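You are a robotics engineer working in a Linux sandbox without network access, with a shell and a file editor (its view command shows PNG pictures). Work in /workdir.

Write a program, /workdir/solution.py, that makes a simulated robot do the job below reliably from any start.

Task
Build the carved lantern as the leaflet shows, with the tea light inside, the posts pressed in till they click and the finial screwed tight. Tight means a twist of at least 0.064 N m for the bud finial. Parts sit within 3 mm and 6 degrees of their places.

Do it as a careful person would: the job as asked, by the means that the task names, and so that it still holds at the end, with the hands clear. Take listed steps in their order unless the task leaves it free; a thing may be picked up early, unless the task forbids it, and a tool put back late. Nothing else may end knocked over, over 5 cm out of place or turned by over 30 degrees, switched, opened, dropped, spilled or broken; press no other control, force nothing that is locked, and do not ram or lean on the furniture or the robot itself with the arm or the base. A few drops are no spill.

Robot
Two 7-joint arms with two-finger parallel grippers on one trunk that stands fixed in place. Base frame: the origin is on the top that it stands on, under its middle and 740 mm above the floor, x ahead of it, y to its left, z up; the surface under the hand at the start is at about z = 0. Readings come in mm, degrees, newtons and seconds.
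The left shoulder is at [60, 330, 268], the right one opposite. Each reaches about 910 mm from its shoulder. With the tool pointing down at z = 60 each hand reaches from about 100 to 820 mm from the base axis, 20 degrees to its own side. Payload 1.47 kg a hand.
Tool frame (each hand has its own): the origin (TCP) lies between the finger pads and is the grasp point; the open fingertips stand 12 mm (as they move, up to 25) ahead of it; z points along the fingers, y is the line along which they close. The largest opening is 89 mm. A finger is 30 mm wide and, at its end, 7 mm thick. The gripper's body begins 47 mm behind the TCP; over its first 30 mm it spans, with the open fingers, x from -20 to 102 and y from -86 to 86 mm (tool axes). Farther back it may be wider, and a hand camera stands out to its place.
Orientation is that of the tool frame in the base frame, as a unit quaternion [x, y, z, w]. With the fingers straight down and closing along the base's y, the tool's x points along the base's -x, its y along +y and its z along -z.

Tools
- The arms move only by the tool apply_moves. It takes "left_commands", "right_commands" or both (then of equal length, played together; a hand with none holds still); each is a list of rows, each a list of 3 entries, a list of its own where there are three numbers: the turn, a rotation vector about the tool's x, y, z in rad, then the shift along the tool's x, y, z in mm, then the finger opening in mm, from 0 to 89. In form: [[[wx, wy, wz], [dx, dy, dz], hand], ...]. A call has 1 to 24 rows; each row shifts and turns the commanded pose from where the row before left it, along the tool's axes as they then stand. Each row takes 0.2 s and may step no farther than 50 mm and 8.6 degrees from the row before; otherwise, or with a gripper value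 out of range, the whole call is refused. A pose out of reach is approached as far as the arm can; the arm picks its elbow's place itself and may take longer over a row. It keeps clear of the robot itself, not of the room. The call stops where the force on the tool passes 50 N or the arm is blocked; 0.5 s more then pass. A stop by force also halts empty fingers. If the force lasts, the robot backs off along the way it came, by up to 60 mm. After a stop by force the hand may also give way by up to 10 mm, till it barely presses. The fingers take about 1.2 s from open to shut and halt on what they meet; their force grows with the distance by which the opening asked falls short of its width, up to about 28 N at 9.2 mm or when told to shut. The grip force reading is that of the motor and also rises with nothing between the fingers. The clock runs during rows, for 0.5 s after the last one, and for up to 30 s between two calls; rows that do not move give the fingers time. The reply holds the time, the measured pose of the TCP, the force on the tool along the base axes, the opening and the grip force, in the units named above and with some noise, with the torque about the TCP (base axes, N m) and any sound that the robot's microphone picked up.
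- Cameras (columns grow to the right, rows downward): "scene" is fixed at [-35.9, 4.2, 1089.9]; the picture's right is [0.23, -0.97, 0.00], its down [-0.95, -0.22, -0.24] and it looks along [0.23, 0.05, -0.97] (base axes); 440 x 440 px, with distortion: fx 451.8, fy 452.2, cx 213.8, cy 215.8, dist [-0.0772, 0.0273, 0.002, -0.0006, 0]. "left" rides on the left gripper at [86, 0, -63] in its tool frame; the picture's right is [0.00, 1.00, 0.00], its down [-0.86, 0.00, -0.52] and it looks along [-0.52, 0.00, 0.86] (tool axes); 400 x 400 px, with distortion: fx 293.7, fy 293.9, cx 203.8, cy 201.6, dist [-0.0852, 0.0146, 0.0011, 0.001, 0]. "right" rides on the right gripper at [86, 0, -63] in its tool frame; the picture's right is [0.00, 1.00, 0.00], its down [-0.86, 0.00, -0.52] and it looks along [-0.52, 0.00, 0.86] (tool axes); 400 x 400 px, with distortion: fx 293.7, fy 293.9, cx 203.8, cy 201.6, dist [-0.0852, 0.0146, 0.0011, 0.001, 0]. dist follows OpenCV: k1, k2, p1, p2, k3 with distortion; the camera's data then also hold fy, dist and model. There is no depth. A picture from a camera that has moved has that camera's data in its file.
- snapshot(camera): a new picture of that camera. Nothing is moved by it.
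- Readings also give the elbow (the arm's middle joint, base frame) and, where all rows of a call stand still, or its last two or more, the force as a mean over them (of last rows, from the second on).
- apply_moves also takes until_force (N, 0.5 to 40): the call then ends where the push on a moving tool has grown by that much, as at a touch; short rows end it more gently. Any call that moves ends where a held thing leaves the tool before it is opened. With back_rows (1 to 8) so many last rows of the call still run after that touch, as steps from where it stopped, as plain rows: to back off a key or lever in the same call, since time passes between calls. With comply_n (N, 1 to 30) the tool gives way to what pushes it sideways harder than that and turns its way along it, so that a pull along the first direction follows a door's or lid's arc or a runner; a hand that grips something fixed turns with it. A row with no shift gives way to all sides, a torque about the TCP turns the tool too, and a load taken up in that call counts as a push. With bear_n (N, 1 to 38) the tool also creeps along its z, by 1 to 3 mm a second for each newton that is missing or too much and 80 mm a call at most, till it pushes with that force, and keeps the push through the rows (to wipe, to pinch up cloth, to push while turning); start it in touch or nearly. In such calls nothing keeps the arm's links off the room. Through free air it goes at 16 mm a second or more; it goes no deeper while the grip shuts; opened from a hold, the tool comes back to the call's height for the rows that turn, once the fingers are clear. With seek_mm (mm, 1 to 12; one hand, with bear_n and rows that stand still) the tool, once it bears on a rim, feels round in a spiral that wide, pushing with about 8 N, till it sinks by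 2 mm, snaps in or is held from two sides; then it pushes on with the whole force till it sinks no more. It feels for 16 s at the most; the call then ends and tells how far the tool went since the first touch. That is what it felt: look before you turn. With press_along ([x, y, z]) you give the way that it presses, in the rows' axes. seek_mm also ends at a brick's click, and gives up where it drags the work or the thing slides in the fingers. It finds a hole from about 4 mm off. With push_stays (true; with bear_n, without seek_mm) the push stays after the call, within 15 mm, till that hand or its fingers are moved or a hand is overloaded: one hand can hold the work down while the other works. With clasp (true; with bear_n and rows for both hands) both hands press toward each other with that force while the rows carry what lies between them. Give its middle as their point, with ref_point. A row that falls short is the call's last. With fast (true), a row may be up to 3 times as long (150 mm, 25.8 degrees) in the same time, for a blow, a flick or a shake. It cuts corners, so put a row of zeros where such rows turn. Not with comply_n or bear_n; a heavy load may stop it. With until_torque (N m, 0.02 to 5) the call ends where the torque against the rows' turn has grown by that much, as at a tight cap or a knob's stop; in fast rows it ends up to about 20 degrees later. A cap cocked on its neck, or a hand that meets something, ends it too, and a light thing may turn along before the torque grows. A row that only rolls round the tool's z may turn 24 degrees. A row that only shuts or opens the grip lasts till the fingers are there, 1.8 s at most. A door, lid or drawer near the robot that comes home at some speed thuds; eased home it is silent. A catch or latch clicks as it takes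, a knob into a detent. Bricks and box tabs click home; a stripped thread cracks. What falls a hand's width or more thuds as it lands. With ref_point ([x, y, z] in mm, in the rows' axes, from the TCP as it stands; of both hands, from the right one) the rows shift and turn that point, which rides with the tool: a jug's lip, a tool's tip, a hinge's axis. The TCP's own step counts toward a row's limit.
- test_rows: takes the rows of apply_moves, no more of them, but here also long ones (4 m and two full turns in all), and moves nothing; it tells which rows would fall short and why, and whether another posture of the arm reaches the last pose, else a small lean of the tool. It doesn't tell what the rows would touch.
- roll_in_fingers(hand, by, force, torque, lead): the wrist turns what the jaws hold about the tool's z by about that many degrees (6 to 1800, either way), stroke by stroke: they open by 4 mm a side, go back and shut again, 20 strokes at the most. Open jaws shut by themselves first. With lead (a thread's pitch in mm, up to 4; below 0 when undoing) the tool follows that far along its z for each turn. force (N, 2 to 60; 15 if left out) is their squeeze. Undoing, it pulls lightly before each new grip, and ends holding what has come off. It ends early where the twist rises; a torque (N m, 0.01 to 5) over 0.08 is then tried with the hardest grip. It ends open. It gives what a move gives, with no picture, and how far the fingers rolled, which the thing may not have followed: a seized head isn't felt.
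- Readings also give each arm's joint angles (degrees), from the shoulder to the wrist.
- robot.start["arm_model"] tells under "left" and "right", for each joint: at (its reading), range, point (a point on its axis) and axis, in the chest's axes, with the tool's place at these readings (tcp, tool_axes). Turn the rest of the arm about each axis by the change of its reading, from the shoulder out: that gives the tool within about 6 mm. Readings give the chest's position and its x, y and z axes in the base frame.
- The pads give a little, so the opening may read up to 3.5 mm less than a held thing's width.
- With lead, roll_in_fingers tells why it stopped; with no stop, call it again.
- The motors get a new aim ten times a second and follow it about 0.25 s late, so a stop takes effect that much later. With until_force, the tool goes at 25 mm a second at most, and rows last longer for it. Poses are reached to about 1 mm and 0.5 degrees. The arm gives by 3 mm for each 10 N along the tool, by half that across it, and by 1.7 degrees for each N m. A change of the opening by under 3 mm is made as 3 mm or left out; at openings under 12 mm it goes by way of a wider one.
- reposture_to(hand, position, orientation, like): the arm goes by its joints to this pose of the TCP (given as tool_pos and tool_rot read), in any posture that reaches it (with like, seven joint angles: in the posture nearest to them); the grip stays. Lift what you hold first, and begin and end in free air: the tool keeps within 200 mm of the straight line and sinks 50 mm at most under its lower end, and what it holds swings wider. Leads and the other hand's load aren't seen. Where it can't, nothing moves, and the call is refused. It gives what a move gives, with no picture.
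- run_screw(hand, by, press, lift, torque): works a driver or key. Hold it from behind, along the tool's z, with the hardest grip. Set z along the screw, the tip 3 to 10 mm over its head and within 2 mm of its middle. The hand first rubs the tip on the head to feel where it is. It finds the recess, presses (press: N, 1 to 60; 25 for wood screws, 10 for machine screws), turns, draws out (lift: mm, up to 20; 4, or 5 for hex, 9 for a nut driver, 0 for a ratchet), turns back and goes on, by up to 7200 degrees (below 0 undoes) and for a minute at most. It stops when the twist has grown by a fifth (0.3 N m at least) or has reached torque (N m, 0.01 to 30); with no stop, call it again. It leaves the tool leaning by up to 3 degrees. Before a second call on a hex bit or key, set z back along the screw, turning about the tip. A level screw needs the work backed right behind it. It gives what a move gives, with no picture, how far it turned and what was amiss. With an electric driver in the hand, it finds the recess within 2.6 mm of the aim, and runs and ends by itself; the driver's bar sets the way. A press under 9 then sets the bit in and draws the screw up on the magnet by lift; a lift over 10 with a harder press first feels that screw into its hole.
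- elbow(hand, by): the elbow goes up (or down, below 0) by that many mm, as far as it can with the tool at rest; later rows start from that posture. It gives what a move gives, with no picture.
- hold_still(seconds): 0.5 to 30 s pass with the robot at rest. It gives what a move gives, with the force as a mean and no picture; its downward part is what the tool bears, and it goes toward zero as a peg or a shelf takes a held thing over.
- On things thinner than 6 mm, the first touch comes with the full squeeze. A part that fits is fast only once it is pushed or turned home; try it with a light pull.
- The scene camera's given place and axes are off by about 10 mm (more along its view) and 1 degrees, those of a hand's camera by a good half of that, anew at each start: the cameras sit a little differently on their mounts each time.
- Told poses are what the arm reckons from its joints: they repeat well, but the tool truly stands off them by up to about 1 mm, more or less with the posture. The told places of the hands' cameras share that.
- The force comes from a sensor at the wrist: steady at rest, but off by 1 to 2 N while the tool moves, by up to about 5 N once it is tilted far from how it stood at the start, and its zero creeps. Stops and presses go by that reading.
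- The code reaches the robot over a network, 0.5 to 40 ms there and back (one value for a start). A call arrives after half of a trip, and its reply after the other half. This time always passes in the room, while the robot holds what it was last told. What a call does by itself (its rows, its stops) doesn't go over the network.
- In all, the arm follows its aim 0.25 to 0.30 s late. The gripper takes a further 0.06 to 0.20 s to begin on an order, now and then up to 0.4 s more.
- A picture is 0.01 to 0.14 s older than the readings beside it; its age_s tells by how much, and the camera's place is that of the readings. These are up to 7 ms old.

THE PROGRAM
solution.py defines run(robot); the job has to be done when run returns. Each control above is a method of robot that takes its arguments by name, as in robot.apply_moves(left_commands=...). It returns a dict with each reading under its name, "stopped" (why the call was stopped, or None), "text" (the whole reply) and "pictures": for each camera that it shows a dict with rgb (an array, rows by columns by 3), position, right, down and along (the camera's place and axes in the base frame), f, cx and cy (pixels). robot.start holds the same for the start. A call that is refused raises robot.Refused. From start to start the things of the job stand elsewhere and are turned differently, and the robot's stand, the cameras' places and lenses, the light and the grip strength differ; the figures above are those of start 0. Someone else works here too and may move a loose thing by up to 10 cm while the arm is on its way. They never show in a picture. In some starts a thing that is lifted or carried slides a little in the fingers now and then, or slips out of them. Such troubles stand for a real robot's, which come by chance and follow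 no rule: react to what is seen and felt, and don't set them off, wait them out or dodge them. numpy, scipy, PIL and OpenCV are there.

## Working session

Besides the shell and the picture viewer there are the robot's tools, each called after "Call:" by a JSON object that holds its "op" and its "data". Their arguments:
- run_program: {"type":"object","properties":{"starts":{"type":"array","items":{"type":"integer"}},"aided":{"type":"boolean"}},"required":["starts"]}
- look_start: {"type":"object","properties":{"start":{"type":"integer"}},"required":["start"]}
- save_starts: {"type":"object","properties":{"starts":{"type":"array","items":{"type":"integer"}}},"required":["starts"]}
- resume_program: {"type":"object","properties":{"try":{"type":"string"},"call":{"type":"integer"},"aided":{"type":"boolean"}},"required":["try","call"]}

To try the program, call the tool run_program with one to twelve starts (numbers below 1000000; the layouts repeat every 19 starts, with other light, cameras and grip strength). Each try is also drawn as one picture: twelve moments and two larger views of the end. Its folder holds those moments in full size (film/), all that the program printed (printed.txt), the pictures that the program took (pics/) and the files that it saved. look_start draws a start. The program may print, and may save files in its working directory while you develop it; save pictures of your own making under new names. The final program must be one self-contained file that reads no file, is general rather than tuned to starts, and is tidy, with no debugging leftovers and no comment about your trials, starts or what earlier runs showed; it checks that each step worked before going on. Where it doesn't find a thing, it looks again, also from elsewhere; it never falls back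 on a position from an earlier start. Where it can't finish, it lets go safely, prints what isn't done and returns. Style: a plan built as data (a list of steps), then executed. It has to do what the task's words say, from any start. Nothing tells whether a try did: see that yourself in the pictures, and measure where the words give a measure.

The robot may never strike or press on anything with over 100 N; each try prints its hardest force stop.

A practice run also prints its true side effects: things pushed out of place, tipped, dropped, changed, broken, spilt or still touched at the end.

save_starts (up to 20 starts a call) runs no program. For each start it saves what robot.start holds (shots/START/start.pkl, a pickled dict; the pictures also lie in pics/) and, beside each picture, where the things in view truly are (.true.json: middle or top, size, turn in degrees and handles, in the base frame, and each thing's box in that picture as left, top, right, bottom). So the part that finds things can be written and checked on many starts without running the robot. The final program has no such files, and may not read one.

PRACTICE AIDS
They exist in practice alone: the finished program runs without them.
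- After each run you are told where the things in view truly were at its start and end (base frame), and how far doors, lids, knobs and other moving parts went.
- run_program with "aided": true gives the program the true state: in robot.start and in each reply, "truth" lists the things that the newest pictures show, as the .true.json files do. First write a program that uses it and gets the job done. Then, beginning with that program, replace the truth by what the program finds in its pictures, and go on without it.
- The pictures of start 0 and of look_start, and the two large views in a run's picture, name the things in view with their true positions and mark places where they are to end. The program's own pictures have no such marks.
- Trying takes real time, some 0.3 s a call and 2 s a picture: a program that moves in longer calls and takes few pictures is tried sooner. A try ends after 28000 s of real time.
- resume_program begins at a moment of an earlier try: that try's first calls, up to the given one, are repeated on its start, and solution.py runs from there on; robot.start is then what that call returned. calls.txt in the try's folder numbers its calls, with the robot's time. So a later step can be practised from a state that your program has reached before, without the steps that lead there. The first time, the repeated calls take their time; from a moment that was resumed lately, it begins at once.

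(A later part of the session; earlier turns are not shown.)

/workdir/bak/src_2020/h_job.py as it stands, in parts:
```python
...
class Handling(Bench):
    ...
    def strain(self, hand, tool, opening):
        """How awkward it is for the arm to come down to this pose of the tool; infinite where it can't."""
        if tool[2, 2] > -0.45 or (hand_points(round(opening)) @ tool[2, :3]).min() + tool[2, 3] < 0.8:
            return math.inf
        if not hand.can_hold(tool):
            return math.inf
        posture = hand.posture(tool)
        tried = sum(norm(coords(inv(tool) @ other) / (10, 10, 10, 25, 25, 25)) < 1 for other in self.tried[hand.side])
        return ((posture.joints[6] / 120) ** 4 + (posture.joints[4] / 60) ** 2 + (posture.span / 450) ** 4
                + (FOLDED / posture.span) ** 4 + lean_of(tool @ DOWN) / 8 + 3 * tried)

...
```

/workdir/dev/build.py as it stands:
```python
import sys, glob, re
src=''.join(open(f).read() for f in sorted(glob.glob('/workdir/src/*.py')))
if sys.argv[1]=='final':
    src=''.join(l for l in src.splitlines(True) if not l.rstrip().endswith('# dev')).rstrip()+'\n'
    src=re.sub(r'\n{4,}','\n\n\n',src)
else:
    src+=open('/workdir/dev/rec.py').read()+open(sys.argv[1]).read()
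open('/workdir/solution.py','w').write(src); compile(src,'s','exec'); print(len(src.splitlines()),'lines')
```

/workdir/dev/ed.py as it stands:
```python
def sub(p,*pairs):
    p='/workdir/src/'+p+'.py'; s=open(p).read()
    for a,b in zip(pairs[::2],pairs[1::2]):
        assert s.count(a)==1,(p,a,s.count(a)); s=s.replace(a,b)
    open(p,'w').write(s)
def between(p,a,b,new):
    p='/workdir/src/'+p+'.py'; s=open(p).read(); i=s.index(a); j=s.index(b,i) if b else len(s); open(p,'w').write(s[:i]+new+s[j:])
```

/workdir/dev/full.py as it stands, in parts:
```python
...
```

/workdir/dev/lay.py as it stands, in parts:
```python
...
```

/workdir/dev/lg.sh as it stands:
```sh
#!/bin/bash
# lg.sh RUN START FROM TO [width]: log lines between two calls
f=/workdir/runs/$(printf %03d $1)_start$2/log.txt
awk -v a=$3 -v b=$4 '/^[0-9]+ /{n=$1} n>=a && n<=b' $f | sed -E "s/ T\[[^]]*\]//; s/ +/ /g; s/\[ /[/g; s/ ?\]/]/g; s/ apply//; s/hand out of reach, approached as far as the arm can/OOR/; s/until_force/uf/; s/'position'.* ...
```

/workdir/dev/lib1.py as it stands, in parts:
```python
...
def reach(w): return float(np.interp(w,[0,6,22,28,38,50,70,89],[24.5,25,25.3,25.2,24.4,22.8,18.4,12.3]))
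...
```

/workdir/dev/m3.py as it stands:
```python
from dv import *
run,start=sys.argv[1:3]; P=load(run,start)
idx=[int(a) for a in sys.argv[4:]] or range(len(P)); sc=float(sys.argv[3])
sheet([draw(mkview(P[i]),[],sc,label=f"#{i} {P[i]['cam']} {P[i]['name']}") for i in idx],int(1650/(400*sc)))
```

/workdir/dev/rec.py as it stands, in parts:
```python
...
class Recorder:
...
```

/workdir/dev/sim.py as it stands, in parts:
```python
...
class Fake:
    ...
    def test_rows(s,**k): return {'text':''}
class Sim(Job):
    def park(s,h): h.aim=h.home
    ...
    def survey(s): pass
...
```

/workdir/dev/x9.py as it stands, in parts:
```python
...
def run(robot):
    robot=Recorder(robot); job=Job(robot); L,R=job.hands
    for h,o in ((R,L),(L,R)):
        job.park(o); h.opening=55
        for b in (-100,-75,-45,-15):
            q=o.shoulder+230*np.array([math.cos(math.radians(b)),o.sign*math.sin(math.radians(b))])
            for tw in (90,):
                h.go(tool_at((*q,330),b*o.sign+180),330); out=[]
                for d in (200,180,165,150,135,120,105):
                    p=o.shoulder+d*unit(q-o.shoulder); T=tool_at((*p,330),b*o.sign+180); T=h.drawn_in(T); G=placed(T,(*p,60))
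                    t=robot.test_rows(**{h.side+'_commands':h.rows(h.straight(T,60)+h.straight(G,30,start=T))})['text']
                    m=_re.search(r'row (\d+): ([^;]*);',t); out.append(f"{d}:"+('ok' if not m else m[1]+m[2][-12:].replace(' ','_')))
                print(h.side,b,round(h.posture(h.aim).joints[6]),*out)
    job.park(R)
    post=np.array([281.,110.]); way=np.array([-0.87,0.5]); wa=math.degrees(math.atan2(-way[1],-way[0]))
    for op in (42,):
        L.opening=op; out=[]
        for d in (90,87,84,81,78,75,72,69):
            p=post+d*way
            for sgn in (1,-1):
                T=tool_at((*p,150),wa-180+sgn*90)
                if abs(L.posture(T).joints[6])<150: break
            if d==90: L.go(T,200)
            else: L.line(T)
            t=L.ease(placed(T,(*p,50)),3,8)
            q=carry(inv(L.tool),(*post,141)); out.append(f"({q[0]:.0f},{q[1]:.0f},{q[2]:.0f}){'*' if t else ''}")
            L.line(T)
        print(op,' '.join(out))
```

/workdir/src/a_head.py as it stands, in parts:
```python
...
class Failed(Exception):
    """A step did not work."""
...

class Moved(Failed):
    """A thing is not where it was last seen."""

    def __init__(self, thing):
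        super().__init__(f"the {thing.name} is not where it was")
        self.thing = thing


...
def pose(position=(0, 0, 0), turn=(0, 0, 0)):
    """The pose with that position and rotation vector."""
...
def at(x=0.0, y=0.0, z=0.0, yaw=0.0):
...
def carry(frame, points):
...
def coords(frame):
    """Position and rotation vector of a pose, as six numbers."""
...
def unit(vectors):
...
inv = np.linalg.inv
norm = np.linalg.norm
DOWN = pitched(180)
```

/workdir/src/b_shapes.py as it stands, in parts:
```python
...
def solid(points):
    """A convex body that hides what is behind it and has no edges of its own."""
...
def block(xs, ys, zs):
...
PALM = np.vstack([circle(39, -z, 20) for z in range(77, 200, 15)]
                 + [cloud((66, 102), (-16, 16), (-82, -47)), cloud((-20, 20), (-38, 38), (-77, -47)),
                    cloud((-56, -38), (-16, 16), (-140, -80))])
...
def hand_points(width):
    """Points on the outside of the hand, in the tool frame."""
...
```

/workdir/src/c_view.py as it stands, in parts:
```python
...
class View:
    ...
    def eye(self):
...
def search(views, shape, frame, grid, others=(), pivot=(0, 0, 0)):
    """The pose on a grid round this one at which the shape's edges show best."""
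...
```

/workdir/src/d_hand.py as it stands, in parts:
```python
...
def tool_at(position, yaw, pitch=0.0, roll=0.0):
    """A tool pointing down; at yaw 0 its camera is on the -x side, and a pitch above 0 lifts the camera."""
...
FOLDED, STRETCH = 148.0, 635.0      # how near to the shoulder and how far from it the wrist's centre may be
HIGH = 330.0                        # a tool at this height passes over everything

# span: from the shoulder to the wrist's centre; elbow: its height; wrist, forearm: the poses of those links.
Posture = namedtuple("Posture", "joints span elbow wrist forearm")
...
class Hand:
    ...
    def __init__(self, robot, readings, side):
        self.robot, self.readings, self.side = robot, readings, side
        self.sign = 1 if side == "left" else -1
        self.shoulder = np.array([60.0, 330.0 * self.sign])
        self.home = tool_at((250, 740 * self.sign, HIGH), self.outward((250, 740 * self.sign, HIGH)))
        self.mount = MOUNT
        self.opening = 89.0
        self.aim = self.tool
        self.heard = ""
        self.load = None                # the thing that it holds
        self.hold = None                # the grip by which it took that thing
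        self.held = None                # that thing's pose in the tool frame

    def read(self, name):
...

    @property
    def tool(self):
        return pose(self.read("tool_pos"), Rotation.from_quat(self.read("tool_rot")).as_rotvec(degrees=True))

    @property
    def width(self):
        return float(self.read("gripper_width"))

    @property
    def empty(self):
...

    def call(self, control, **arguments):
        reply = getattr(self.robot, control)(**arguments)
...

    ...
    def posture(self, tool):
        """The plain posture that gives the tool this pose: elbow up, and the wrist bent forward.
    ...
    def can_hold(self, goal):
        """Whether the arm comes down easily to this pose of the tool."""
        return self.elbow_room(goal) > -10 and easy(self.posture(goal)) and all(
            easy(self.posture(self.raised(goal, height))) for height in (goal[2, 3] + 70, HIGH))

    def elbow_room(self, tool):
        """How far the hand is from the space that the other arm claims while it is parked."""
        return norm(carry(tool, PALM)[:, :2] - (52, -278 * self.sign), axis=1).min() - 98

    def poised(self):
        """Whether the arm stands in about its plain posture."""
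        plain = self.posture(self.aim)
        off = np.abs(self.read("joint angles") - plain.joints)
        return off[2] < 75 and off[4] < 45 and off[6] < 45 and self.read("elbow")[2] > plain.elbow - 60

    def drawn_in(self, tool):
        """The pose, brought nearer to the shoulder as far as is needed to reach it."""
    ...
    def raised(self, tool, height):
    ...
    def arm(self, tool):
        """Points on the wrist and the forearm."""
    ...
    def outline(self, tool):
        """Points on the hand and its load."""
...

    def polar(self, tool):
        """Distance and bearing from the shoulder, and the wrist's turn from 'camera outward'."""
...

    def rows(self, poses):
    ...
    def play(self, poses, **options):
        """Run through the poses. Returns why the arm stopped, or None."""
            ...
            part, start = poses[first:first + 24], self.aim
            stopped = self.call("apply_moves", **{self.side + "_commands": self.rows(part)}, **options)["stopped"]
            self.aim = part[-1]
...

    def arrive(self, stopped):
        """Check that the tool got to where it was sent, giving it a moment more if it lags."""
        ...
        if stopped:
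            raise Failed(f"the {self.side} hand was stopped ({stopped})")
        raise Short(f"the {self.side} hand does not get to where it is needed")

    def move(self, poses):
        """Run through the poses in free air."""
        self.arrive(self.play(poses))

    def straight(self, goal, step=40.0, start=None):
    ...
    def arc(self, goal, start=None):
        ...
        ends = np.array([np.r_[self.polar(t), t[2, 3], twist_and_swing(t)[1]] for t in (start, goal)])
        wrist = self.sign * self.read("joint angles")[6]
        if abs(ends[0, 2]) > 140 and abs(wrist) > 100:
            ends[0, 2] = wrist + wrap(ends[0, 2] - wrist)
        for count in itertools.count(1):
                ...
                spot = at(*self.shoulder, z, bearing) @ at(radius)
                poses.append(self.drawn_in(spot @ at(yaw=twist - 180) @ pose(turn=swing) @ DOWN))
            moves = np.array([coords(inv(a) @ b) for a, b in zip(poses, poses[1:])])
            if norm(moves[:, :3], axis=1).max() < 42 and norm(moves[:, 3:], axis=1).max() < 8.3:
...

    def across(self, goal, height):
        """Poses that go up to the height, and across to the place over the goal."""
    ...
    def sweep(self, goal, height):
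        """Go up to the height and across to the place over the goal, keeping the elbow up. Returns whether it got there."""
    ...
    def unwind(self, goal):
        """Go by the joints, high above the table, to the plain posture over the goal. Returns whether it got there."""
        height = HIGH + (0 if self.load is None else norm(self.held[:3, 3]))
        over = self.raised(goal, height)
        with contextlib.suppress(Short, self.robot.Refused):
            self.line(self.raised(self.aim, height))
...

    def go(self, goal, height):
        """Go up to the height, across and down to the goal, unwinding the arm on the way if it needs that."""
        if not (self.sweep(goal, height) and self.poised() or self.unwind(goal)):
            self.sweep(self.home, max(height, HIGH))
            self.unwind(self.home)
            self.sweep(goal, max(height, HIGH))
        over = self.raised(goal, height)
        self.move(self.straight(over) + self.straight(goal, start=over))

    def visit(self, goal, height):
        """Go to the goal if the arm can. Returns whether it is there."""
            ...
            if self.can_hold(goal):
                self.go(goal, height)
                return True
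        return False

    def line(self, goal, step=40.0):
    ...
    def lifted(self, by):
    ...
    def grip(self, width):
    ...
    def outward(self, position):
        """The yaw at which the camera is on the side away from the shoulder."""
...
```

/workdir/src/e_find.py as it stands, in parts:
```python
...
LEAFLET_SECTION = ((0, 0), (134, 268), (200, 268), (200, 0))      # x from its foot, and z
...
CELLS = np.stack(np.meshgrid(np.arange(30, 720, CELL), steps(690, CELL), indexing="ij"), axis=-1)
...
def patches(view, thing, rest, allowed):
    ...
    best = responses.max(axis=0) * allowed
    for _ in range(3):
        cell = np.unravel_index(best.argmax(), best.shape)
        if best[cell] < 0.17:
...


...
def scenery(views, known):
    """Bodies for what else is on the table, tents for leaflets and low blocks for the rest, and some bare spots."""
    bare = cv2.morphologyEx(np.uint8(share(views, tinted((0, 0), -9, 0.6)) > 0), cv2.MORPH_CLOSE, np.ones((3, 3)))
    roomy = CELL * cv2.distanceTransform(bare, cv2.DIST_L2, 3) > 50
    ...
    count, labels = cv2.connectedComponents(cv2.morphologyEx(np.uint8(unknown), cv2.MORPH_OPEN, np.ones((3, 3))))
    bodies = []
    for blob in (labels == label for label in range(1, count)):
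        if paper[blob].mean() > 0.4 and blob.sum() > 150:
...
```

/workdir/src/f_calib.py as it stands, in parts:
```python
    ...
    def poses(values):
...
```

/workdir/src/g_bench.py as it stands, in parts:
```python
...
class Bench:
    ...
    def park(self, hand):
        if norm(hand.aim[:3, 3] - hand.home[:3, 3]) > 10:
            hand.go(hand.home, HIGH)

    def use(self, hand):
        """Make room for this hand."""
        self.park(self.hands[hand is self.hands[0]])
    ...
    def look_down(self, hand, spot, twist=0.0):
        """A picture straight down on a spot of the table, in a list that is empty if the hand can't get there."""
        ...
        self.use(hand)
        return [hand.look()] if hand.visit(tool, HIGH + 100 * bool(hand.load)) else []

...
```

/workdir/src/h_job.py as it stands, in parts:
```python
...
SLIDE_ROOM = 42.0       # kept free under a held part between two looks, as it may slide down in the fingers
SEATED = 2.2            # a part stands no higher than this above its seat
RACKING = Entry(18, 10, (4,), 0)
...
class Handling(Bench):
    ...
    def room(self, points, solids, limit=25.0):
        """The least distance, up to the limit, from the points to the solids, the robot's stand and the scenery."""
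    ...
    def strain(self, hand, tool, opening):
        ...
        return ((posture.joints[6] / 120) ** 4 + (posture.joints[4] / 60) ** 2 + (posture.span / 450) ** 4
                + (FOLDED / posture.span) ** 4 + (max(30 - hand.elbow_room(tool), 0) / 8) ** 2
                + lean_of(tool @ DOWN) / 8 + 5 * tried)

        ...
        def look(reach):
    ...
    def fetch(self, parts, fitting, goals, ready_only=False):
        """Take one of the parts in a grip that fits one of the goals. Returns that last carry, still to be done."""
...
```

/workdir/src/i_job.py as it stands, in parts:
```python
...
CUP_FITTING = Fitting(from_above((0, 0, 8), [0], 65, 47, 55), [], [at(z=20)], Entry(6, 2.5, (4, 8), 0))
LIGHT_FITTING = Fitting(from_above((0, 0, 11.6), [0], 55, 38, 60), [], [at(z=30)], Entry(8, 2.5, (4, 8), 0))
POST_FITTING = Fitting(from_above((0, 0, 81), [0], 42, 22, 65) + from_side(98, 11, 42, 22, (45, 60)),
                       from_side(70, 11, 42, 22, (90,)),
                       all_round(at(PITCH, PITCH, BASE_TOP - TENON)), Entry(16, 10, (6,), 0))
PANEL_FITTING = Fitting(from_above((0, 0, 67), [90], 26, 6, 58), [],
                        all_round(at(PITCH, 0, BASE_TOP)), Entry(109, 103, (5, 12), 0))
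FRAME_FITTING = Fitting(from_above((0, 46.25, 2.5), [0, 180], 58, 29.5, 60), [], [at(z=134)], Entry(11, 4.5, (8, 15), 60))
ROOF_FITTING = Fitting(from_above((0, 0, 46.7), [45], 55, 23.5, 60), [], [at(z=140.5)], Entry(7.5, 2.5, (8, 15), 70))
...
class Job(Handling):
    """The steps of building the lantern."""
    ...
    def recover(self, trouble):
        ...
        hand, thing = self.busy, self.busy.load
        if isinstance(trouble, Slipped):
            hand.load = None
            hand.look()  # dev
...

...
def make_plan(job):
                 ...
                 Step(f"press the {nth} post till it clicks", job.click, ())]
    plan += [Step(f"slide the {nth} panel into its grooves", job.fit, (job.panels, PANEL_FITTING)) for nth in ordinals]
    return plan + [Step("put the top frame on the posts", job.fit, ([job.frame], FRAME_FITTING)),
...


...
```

View /workdir/out/a.png

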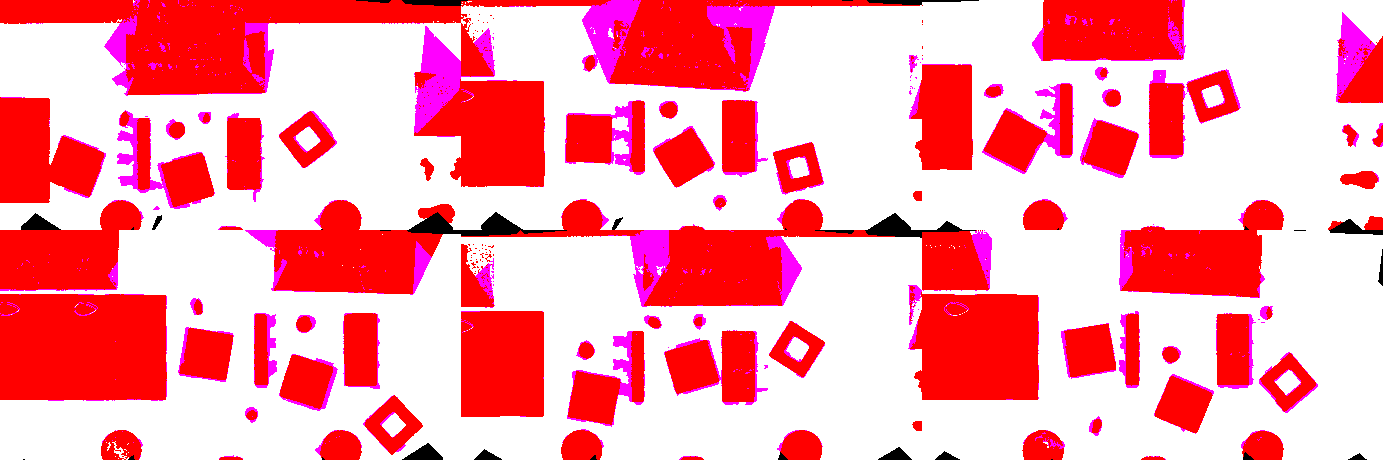

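```bash
cd /workdir/dev; python3 - <<'E'
from ed import *
sub('e_find','''    """Bodies for what else is on the table, tents for leaflets and low blocks for the rest, and some bare spots."""
''','''    """Bodies for the wall, tents for the leaflets and low blocks for other clutter; and some bare spots."""
''','''    bodies = []
    for blob in''','''    wall = CELLS[bare.mean(axis=1) > 0.2, :, 0].max(initial=FRONT)
    bodies = block((wall, 2000), (-2000, 2000), (0, 2000)).solids
    for blob in''')
sub('d_hand','''HIGH = 330.0                        # a tool at this height passes over everything
''','''HIGH = 330.0                        # a tool at this height passes over everything
FRONT = 590.0                       # on its way, the arm stays behind this x unless its goal lies beyond
''','''        wrist = self.sign * self.read("joint angles")[6]
''','''        wrist = self.sign * self.read("joint angles")[6]
        limit = max(FRONT, self.front(start), self.front(goal))
''','''                poses.append(self.drawn_in(spot @ at(yaw=twist - 180) @ pose(turn=swing) @ DOWN))
''','''                tool = self.drawn_in(spot @ at(yaw=twist - 180) @ pose(turn=swing) @ DOWN)
                poses.append(at(min(limit - self.front(tool), 0)) @ tool)
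''','''    def polar(self, tool):''','''    def front(self, tool):
        """How far ahead of the robot the hand and the wrist reach."""
        return max(self.outline(tool)[:, 0].max(), self.arm(tool)[:, 0].max())

    def polar(self, tool):''')
E
cat > x10.py <<'E'
import re as _re
def run(robot):
    robot=Recorder(robot); job=Job(robot); L,R=job.hands
    h,o=R,L; h.opening=55; job.park(L)
    for name,p in (('A',(250,740)),('B',(60,930)),('C',(-150,880)),('D',(300,880))):
        job.park(h)
        T=tool_at((*p,HIGH),o.outward((*p,HIGH)))
        try: o.go(T,HIGH); o.unwind(T)
        except Failed as e: print(name,e); continue
        o.look(); print(name,o.read('joint angles').round(),o.read('elbow').round())
        for b in (-110,-80,-50,-15):
            q=o.shoulder+250*np.array([math.cos(math.radians(b)),o.sign*math.sin(math.radians(b))])
            if b<-100: q=o.shoulder+np.array([0,-250.])
            out=[]
            for tw in (0,90):
              h.go(h.drawn_in(tool_at((*q,330),h.outward((*q,0))+tw)),330)
              for z in (330,200,120,40):
                S=h.drawn_in(tool_at((*q,z),h.outward((*q,0))+tw))
                ps=[S]+[tool_at((*(o.shoulder+d*unit(q-o.shoulder)),z),h.outward((*q,0))+tw) for d in range(240,90,-10)]
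                t=robot.test_rows(**{h.side+'_commands':h.rows(ps)})['text']
                m=_re.search(r'row (\d+): ([^;]*);',t); out.append(f"t{tw}z{z}:"+('ok' if not m else str(260-10*int(m[1]))+('' if 'other arm' in m[2] else '?'+m[2][-8:].replace(' ','_'))))
            print(' ',b,*out)
E
python3 build.py x10.py
```

```text
1776 lines
```

Call:
{"op": "run_program", "data": {"starts": [5], "aided": true}}

```text
start 5: the program ran to its end; ended at 260 s after 283 calls; force stops 0; side effects: none; picture: runs/027_start5/film.png
truly, at the start (base frame, mm): lantern base middle [228.0, -28.0, 13.0], turned 10.0 degrees; brass candle cup middle [453.0, -9.0, 9.0], turned 43.0 degrees; battery tea light middle [180.0, -179.0, 19.0], turned -76.0 degrees; pierced panel middle [281.0, -190.0, 57.0], turned -90.0 degrees; pierced panel middle [333.0, -190.0, 57.0], turned -90.0 degrees; pierced panel middle [385.0, -190.0, 57.0], turned -90.0 degrees; pierced panel middle [437.0, -190.0, 57.0], turned -90.0 degrees; top frame middle [221.0, -362.0, 7.0], turned -114.0 degrees; lantern roof middle [362.0, 250.0, 39.0], turned 63.0 degrees; grooved post middle [281.0, 110.0, 74.0], turned -90.0 degrees; grooved post middle [333.0, 110.0, 74.0], turned -90.0 degrees; grooved post middle [385.0, 110.0, 74.0], turned -90.0 degrees; grooved post middle [437.0, 110.0, 74.0], turned -90.0 degrees; bud finial middle [361.0, -66.0, 15.0], turned -17.0 degrees; carved lantern leaflet middle [614.0, -19.0, 133.0], turned -89.0 degrees; round petal middle [404.0, 438.0, 10.0], turned -89.0 degrees
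truly, at the end (base frame, mm): lantern base middle [228.0, -28.0, 13.0], turned 10.0 degrees; brass candle cup middle [453.0, -9.0, 9.0], turned 43.0 degrees; battery tea light middle [180.0, -179.0, 19.0], turned -76.0 degrees; pierced panel middle [333.0, -190.0, 57.0], turned -90.0 degrees; pierced panel middle [385.0, -190.0, 57.0], turned -90.0 degrees; pierced panel middle [437.0, -190.0, 57.0], turned -90.0 degrees; top frame middle [221.0, -362.0, 7.0], turned -114.0 degrees; lantern roof middle [362.0, 250.0, 39.0], turned 63.0 degrees; grooved post middle [281.0, 110.0, 74.0], turned -90.0 degrees; grooved post middle [333.0, 110.0, 74.0], turned -90.0 degrees; grooved post middle [385.0, 110.0, 74.0], turned -90.0 degrees; grooved post middle [437.0, 110.0, 74.0], turned -90.0 degrees; bud finial middle [361.0, -66.0, 15.0], turned -17.0 degrees; carved leaf middle [479.0, 865.0, 8.0], turned -90.0 degrees; round petal middle [274.0, 438.0, 10.0], turned 97.0 degrees; round petal middle [339.0, 438.0, 10.0], turned -81.0 degrees
A [-62.  -5.  -3. 106.  -0.  79.   0.] [ 69. 353. 565.]
  -110 t0z330:190 t0z200:180 t0z120:170 t0z40:170?t's_body t90z330:160 t90z200:140 t90z120:130 t90z40:130?t's_body
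  -80 t0z330:200 t0z200:190 t0z120:160 t0z40:160?t's_body t90z330:180 t90z200:150 t90z120:140 t90z40:140?t's_body
  -50 t0z330:180 t0z200:170 t0z120:160 t0z40:160 t90z330:190 t90z200:170 t90z120:160 t90z40:160
  -15 t0z330:190 t0z200:200 t0z120:180 t0z40:170 t90z330:210 t90z200:230 t90z120:180 t90z40:170
B [-89.  27.  -2.  64.   1.  89.  -1.] [ 62. 510. 505.]
  -110 t0z330:ok t0z200:170 t0z120:170 t0z40:170?t's_body t90z330:ok t90z200:140 t90z120:130?t's_body t90z40:130?t's_body
  -80 t0z330:110 t0z200:160 t0z120:160 t0z40:160?t's_body t90z330:ok t90z200:130 t90z120:130 t90z40:140?t's_body
  -50 t0z330:120 t0z200:160 t0z120:130 t0z40:120 t90z330:110 t90z200:150 t90z120:140 t90z40:140?t's_body
  -15 t0z330:170 t0z200:200 t0z120:180 t0z40:160 t90z330:190 t90z200:230 t90z120:180 t90z40:170
C [-109.   24.   -2.   68.    1.   88.   -0.] [  3. 487. 514.]
  -110 t0z330:100 t0z200:180 t0z120:170 t0z40:170?t's_body t90z330:ok t90z200:140 t90z120:130?t's_body t90z40:130?t's_body
  -80 t0z330:100 t0z200:160 t0z120:170 t0z40:160?t's_body t90z330:ok t90z200:130 t90z120:130 t90z40:140?t's_body
  -50 t0z330:100 t0z200:140 t0z120:120 t0z40:120?t's_body t90z330:ok t90z200:150 t90z120:140 t90z40:140?t's_body
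  -15 t0z330:140 t0z200:180 t0z120:150 t0z40:150?t's_body t90z330:170 t90z200:210 t90z120:160 t90z40:170?t's_body
D [-66.  27.  -0.  64.   0.  89.   0.] [133. 495. 505.]
  -110 t0z330:ok t0z200:170 t0z120:170 t0z40:170?t's_body t90z330:ok t90z200:140 t90z120:130?t's_body t90z40:130?t's_body
  -80 t0z330:130 t0z200:180 t0z120:160 t0z40:160?t's_body t90z330:110 t90z200:150 t90z120:130 t90z40:130?t's_body
  -50 t0z330:150 t0z200:170 t0z120:160 t0z40:150 t90z330:140 t90z200:170 t90z120:160 t90z40:150
  -15 t0z330:200 t0z200:200 t0z120:190 t0z40:170 t90z330:210 t90z200:250 t90z120:250 t90z40:250
```

```bash
cd /workdir/dev; python3 m3.py 27 5 1; python3 - <<'E'
import cv2,glob,numpy as np
a=cv2.imread('/workdir/out/a.png')
fs=[sorted(glob.glob(f'/workdir/runs/026_start{s}/film/*'))[0] for s in (35,13,17,18)]
b=np.hstack([cv2.resize(cv2.imread(f),(400,400)) for f in fs])
cv2.imwrite('/workdir/out/a.png',np.vstack([a,b]))
E
```

```text
(no output)
```

View /workdir/out/a.png

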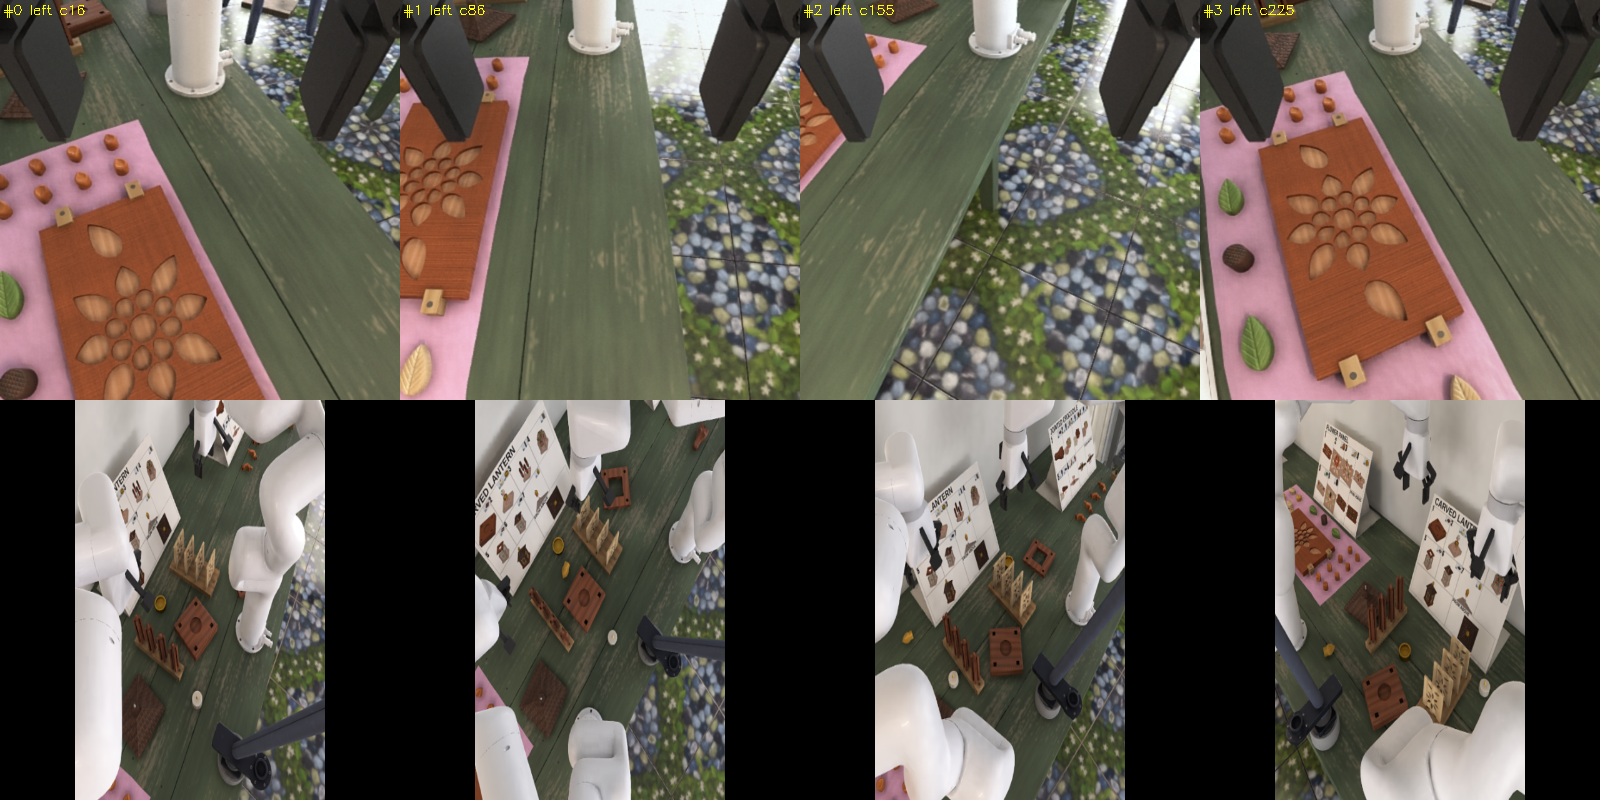

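```bash
cd /workdir/dev
python3 - <<'E'
from ed import *
sub('a_head','''class Moved(Failed):''','''class Blocked(Failed):
    """An arm has met something on its way."""


class Moved(Failed):''')
sub('d_hand','''        self.home = tool_at((250, 740 * self.sign, HIGH), self.outward((250, 740 * self.sign, HIGH)))
''','''        self.home = at(*self.shoulder, 0, PARKED * self.sign) @ tool_at((540, 0, HIGH), 180)
''','''FRONT = 590.0 ''','''PARKED = 130.0                      # the bearing at which an idle arm is out of the other's way
FRONT = 590.0 ''','''        return self.elbow_room(goal) > -10 and''','''        return self.elbow_room(goal) > 0 and''',
'''        """How far the hand is from the space that the other arm claims while it is parked."""
        return norm(carry(tool, PALM)[:, :2] - (52, -278 * self.sign), axis=1).min() - 98
''','''        """How far the hand stays from the other arm's shoulder while that arm is parked."""
        other = at(*self.shoulder * (1, -1), 0, -PARKED * self.sign)
        points = carry(inv(other) @ tool, hand_points(50))[:, :2]
        return norm((np.abs(points) - (60, 122)).clip(min=0), axis=1).min()
''','''            raise Failed(f"the {self.side} hand was stopped ({stopped})")''','''            raise Blocked(f"the {self.side} arm has met something")''',
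'''        """Run through the poses in free air."""
        self.arrive(self.play(poses))
''','''        """Run through the poses in free air. Where that fails, back off along them."""
        way = [self.aim] + poses
        try:
            self.arrive(self.play(poses))
        except (Short, Blocked):
            nearest = np.argmin([norm(coords(inv(tool) @ self.aim) * (1, 1, 1, 5, 5, 5)) for tool in way])
            self.play(self.straight(way[max(nearest - 2, 0)]))
            raise
''','''            self.sweep(self.home, max(height, HIGH))
            self.unwind(self.home)
            self.sweep(goal, max(height, HIGH))
''','''            aside = at(*self.shoulder, 0, 60 * self.sign) @ tool_at((450, 0, HIGH), 180)
            self.sweep(aside, max(height, HIGH + self.hang))
            self.unwind(aside)
            self.sweep(goal, max(height, HIGH + self.hang))
''','''        height = HIGH + (0 if self.load is None else norm(self.held[:3, 3]))
        over = self.raised(goal, height)
''','''        height = HIGH + self.hang
        over = self.raised(goal, height)
''','''    def call(self, control''','''    @property
    def hang(self):
        """About how far the load hangs below the tool."""
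        return 0.0 if self.load is None else norm(self.held[:3, 3])

    def call(self, control''',
'''                self.go(goal, height)
                return True
''','''                far = norm(goal[:3, 3] - self.aim[:3, 3]) > 280
                self.go(goal, max(height, HIGH * far) + self.hang)
                return True
''','''        return off[2] < 75 and''','''        return off[0] < swing and off[2] < 75 and''','''    def poised(self):
        """Whether the arm stands in about its plain posture."""''','''    def poised(self, swing=180.0):
        """Whether the arm stands in about its plain posture, with the first joint within that angle of it."""''')
sub('g_bench','''            hand.go(hand.home, HIGH)
''','''            hand.go(hand.home, HIGH)
            if not hand.poised(12):
                hand.unwind(hand.home)
''','''hand.visit(tool, HIGH + 100 * bool(hand.load))''','''hand.visit(tool, HIGH)''')
sub('h_job','''(max(30 - hand.elbow_room(tool), 0) / 8) ** 2''','''(max(25 - hand.elbow_room(tool), 0) / 8) ** 2''','+ 5 * tried)','+ 3 * tried)')
sub('i_job','''        if isinstance(trouble, Slipped):
''','''        if isinstance(trouble, (Short, Blocked)):
            self.tried[hand.side] += 8 * self.tried[hand.side][-1:]
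        if isinstance(trouble, Slipped):
''')
s=open('sim.py').read()
s=s.replace("    ymat=","    x0,y0=j.post_rack.pose[:2,3]; j.scenery+=block((min(717,x0+391),2000),(-2000,2000),(0,2000)).solids+solid([(x0+52+x,y0-1020+y,z) for x,z in LEAFLET_SECTION for y in (-212,212)]).solids+block((50,x0),(y0-1200,y0-810),(0,28)).solids\n    ymat=")
open('sim.py','w').write(s)
E
python3 build.py full.py; (python3 sim.py 0 1 2 3 4 5 6 7 8 > ../out/s1.txt &  python3 sim.py 9 10 11 12 13 14 15 16 17 18 > ../out/s2.txt; wait); cat ../out/s1.txt ../out/s2.txt | sed -E 's/ pan[LR][0-9]+(\([0-9]+\))?>[LR]16//g'
```

```text
1800 lines
0 22s cupR22>R5 ligR22>R6 finL4*>L21* finL44*>L18(624)* posL22>L40 posL22>L18 posR22>R22 posR6>R11 fraR52>R20 rooL57*>L39* finR97>R11
1 23s cupL22>L5 ligR27>R6 finL20*>L24(607)* finR34*>R88* posL18>L40 posL39>L40 posL22>L11 posL17>L11 fraL28>L20 rooL80>L40 finR87>R11
2 18s cupL15>L5 ligL19*>L7* finL26>L41 finL57*>L35* posL18>L31 posL59>L41 posL22>L41 posL14>L11 fraR52>R20 rooR62>R40 finL22>L11
3 18s cupL21>L5 ligL16>L6 finL15>L29 finR26*>R60* posL18>L25 posL59>L40 posL17>L11 posL40>L11 fraR60>R20 rooL79>L40 finR22>R11
4 18s cupL25>L5 ligL16>L6 finL4*>L26* finL29*>L37* posL18>L41 posL59>L27 posL22>L22 posL25>L11 fraR36>R20 rooR63*>R39* finL50>L11
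5 19s cupL19>L5 ligL22>L6 finR16>R22 finL12*>L9(603)* posL18>L41 posL18>L40 posL18>L41 posL51>L11 fraR33*>R18* rooL72>L40 finR48>R11
6 17s cupR25>R5 ligR15>R6 finL12(167)>L41 finL54*>L35* posL18>L40 posL59>L40 posL22>L11 posL15>L11 fraR71>R20 rooL65*>L39* finL22>L11
7 16s cupL23>L5 ligL19>L6 finL28*>L21 finL39*>L37* posL18>L40 posL59>L40 posL22>L37 posL18>L11 fraR82>R20 rooR83(608)>R40 finL19>L11
8 8s cupL18>L5 ligR45>R6 finR7*>R35* posR18>R33 posR18>R39 posR18>R18 posR66>R11 fraR77*>R18* rooR91>R40 finL26>L11
9 96s cupR20>R5 ligL13>L6 posL18>L21 posL59>L26 posL6>L41 posL15>L11 fraR37>R20 rooL74>L40 finL15*>L39 finL39*>L44(621)* finR65>R11
10 8s cupL17>L5 ligR46>R6 finR11*>R27(622)* posL18>L40 posL18>L40 posL18>L40 posL65>L11 fraL27(616)*>L18* rooL65*>L39* finL23>L11
11 17s cupL41>L5 ligL3>L6 finL21>L42 finL44*>L27* posL18>L40 posL18>L40 posL18>L40 posL66>L11 fraR93>R20 rooR84(589)>R40 finL43>L11
12 8s cupL6>L5 ligL6>L6 finL10*>L9(616)* posL18>L40 posL59>L40 posL22>L40 posL25>L11 fraR33>R20 rooL64(168)*>L39* finR99>R11
13 18s cupL15>L5 ligL30>L6 finL13>L27 finR26*>R13* posL18>L26 posL18>L41 posL58>L11 posL21>L11 fraR44>R20 rooL65*>L39* finR98>R11
14 18s cupL16*>L4* ligL27>L6 finL21>L65 finL44*>L27* posL18>L38 posL18>L40 posL18>L37 posL54>L11 fraR99>R20 rooR67>R40 finL43>L11
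15 8s cupL20>L5 ligR20>R6 finL31*>L9(621)* posL18>L19 posL18>L40 posL58>L40 posL22>L11 fraR51>R20 rooL59*>L39* finR89>R11
16 76s cupR33>R5(157) ligL24>L6 posR18>R24 posR18>R18 posR18>R18 posL66>L11(158)(157) fraR40*>R18* rooR80>R40 finR49>R27 finR24*>R42* finR53>R11
17 8s cupR14>R5 ligL18*>L7* finL81*>L9* posL18>L40 posL59>L40 posL22>L11 posR32>R11 fraR99>R20 rooL74*>L39* finL47>L11
18 7s cupR24>R5 ligR19>R6 finL25*>L19* posL18>L41 posL18>L41 posL18>L30 posR66>R11 fraR77>R20 rooL66>L40 finR29>R11
```

```bash
cd /workdir; python3 dev/st.py 26 | cut -c1-420; dev/lg.sh 26 15 448 454 200; grep -A14 "^! c453" runs/026_start15/log.txt | grep "^find"; for s in 21 41 23 13 14 15 35 17 18 28; do echo $s $(grep -h "roll_\|^twist\|^touch" runs/026_start$s/log.txt | tail -5 | sed -E "s/.*rolled: ([0-9.]+)', 'strokes: ([0-9]+)'(, 'stopped: (.{0,25}))?.*/\1\/\2 \4/; s/([0-9]\.[0-9][0-9])[0-9]+/\1/g"); done
```

```text
026_start13 slides s3c221[-4.5  2.2  0. ]@0.79 s17c422[-1.6  3.9  1.5]@0.99 | lowfit s1c145@0.58 | reoffers {} | rise 0.2 0.0 0.3 1.0 1.5 0.4 -0.0 0.3 -0.4 0.9 0.8 -0.8
026_start14 slides s16c382[ 4.3 20.6 -6.3]@0.66 s17c407[0.3 3.  0. ]@0.89 | lowfit s1c135@0.59 s19c459@0.52 | reoffers {} | rise -0.3 0.1 0.9 0.8 1.0 0.9 1.4 1.0 1.3 1.1 0.3 -0.3
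026_start15 slides s4c205[-0.3  3.   0.1]@0.77 s10c268[ 0.4  3.6 -0.1]@0.69 s13c299[ 0.4 15.9  0.2]@0.72 s15c328[ 4.3  5.4 -2.7]@0.77 s17c376[ 3.3 -1.2 -0.8]@0.99 s18c401[ 4.1 -1.7 -0.7]@0.94 | lowfit s1c122@0.57 s1c124@0.58 s2c159@0.58 | reoffers {} | rise 0.6 0.3 1.0 0.8 0.9 0.5 0.7 1.3 0.7 1.4 0.0 -0.2
026_start17 slides s18c429[-0.4  1.7  0.8]@0.97 | lowfit s2c152@0.49 | reoffers {} | rise 0.2 0.3 0.9 0.6 0.4 1.1 1.0 0.1 1.7 1.2 0.0 -0.4
026_start18 slides s15c321[ 2.2 -1.  -0.3]@0.96 s16c344[ 2.1 -1.2 -0.1]@0.96 s17c368[ 1.8 -0.5  0.1]@0.96 s18c394[ 3.8 -2.4 -0.8]@0.94 | lowfit | reoffers {} | rise 0.1 0.1 0.9 0.7 1.1 0.6 1.0 1.1 1.1 1.4 0.2 -0.6
026_start19 slides s3c331[-2.1 -2.   0. ]@0.46 | lowfit s1c275@0.59 s3c334@0.44 | reoffers {} | rise -0.5 -0.4 0.3 0.8 1.1 1.5 0.2 1.1 0.7 0.5 0.1 -0.9
026_start20 slides s3c193[-0.7  1.9  0. ]@0.42 | lowfit s3c190@0.26 | reoffers {} | rise 0.3 -0.1
026_start21 slides s3c193[ 3.   2.1 -0. ]@0.73 s13c303[ 0.6 29.1 -2.6]@0.87 s16c363[0.7 6.6 0.3]@0.98 | lowfit | reoffers {} | rise 0.3 -0.1 1.2 0.9 1.1 0.7 0.5 1.4 1.0 1.0 0.3 -0.2
026_start23 slides s13c292[-0.   2.6 -0.1]@0.8 s20c540[1.6 4.2 0.1]@0.81 | lowfit s2c149@0.52 | reoffers {} | rise 0.0 0.4 0.6 0.5 1.1 1.0 1.0 1.4 0.9 1.5 0.0 -0.6
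026_start28 slides | lowfit s2c153@0.58 s2c155@0.58 | reoffers {} | rise -0.4 -0.3 0.8 1.1 0.7 2.2 1.8 0.6 0.7 1.0 0.4 -0.5
026_start35 slides s2c144[-2.5  1.7  0. ]@0.58 s16c352[ 1.7  5.3 -0.5]@0.96 s17c377[ 2.8 -1.5  0.5]@0.99 s18c402[ 3.7 -2.3 -0.5]@0.96 s20c459[ 1.5 -0.3 -2.2]@0.81 | lowfit s2c138@0.58 | reoffers {} | rise -0.4 0.2 -0.1 0.4 0.8 0.7 0.6 0.7 1.5 1.4 0.1 -0.2
026_start41 slides s16c396[ 1.6 -0.3 -0.1]@0.96 s18c442[1.6 0.2 0.6]@0.9 | lowfit s1c119@0.58 s1c125@0.57 | reoffers {} | rise 0.6 -0.4 0.7 0.5 0.5 0.2 1.2 1.2 1.3 1.5 -0.2 -0.4
448 l [263.6 414.6 124.2] y-158.7 [-0.14 -15.06] F[0.1, -0.1, 0.0] w54.8 g0.1 J[-14 -30 -8 160 -4 64 3] el548 
449 l [250.9 409.9 74.2] y-158.7 [-0.12 -14.95] F[0.0, -0.3, 0.1] w54.8 g0.0 J[-14 -24 -9 167 -5 53 3] el556 {'uf': 5} 
450 snap left # 87
sight roof follow [0.65 0.01 -0.04 0. 0. 0.01] 0.6 115 | [0.75 0.04 -0.03 0. 0. 0.07] 0.59 113 
451 l [250.8 409.9 73.9] y-158.3 [-0.06 -14.96] F[0.1, -0.3, 0.1] w23.5 g23.8 J[-14 -24 -9 167 -5 53 3] el556 
452 l [251.3 410.4 99.2] y-158.3 [-0.06 -14.96] F[-0.2, -0.2, -2.4] w23.5 g24.0 J[-15 -29 -8 165 -5 59 3] el549 
453 l [320.6 332.3 259.3] y-153.2 [-0.14 -14.96] F[0.0, -0.2, 0.0] w0.0 g18.6 J[-10 -31 4 138 7 87 19] el547 ['heard: thud', 'stopped in row 8 (left hand): the held thing left the tool; the commanded 
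! c453 s20 put the roof on the fr: the roof slipped out of the fingers
454 snap left # 88
find roof [267.17 404.37   0.     0.     0.    68.57] 0.79 0.91 0.0
21 1050.0/7 900.0/6 184.0/4 the twist at the wrist ro touch -0.29 twist 0.11 0.01
41 1040.0/7 900.0/6 208.0/4 the twist at the wrist ro touch -0.32 twist 0.11 0.00
23 1050.0/7 900.0/6 183.0/4 the twist at the wrist ro touch -0.43 twist 0.11 0.0
13 1050.0/7 900.0/6 184.0/4 the twist at the wrist ro touch 0.01 twist 0.25 -0.01
14 1050.0/7 900.0/6 183.0/4 the twist at the wrist ro touch 0.05 twist 0.12 0.01
15 1050.0/7 900.0/6 183.0/4 the twist at the wrist ro touch -0.13 twist 0.1 -0.01
35 1080.0/7 930.0/6 132.0/3 the twist at the wrist ro touch -0.69 twist 0.11 0.0
17 1080.0/7 910.0/6 134.0/3 the twist at the wrist ro touch -0.09 twist 0.1 0.0
18 1050.0/7 900.0/6 183.0/4 the twist at the wrist ro touch 0.01 twist 0.29 -0.01
28 1060.0/7 900.0/6 183.0/4 the twist at the wrist ro touch -0.21 twist 0.1 0.0
```

```bash
cd /workdir/dev; python3 - <<'E'
from ed import *
sub('i_job','''        for _ in range(3):
            reply = hand.call("roll''','''        for _ in range(4):
            reply = hand.call("roll''','SEATED = 2.2' if False else 'job.fit, (job.panels, PANEL_FITTING))','job.fit, (job.panels, PANEL_FITTING, SEATED + 0.6))')
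E
cat > x11.py <<'E'
import sys as _sys, traceback as _tb
def run(robot):
    robot=Recorder(robot); job=Job(robot); L,R=job.hands; robot.hands={'left':L,'right':R}
    out=_sys.stdout; _sys.stdout=robot._log
    def say(*a): print(*a,file=out); print(*a)
    rng=np.random.default_rng(int(abs(robot.start['left_tool_pos'][0]*10)))
    try:
        job.survey()
        todo=[([job.cup],CUP_FITTING),([job.light],LIGHT_FITTING),([job.frame],FRAME_FITTING),([job.roof],ROOF_FITTING),(job.posts,POST_FITTING),(job.panels,PANEL_FITTING),(job.posts,POST_FITTING),(job.panels,PANEL_FITTING)]
        for parts,f in todo:
            try:
                robot.tag=parts[0].name
                m=job.fetch([p for p in parts if p.pose is not None and p.seat is None],f,[job.base.pose@s for s in f.seats])
                h=m.hand; t=h.load; dz=rng.uniform(0,140); h.line(h.lifted(dz+0.1)); z0=(h.tool@h.held)[:3,3]
                h.load=None; h.grip(h.width+5); h.call('hold_still',seconds=1.5); h.opening=89; t.seat=np.eye(4)
                h.line(h.raised(h.aim,HIGH)); robot.tag+=' dropped'
                for tw in (-50,50): job.look_down(h,z0[:2],tw)
                tr=robot._r.snapshot(camera=h.side)['truth']
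                c=[q for q in tr if t.name in q['name'] and not (t.rack and abs(q['centre'][2]-(74 if t.name=='post' else 57))<2 and q['tilt']<2)]
                say(t.name,z0.round(),'->',[(q['centre'],q['tilt'],q['foot_top_z']) for q in c])
            except Failed as e: say(parts[0].name,e)
    except Exception: say(_tb.format_exc()[-900:])
    finally: _sys.stdout=out; robot._log.flush()
E
python3 build.py x11.py
```

```text
1801 lines
```

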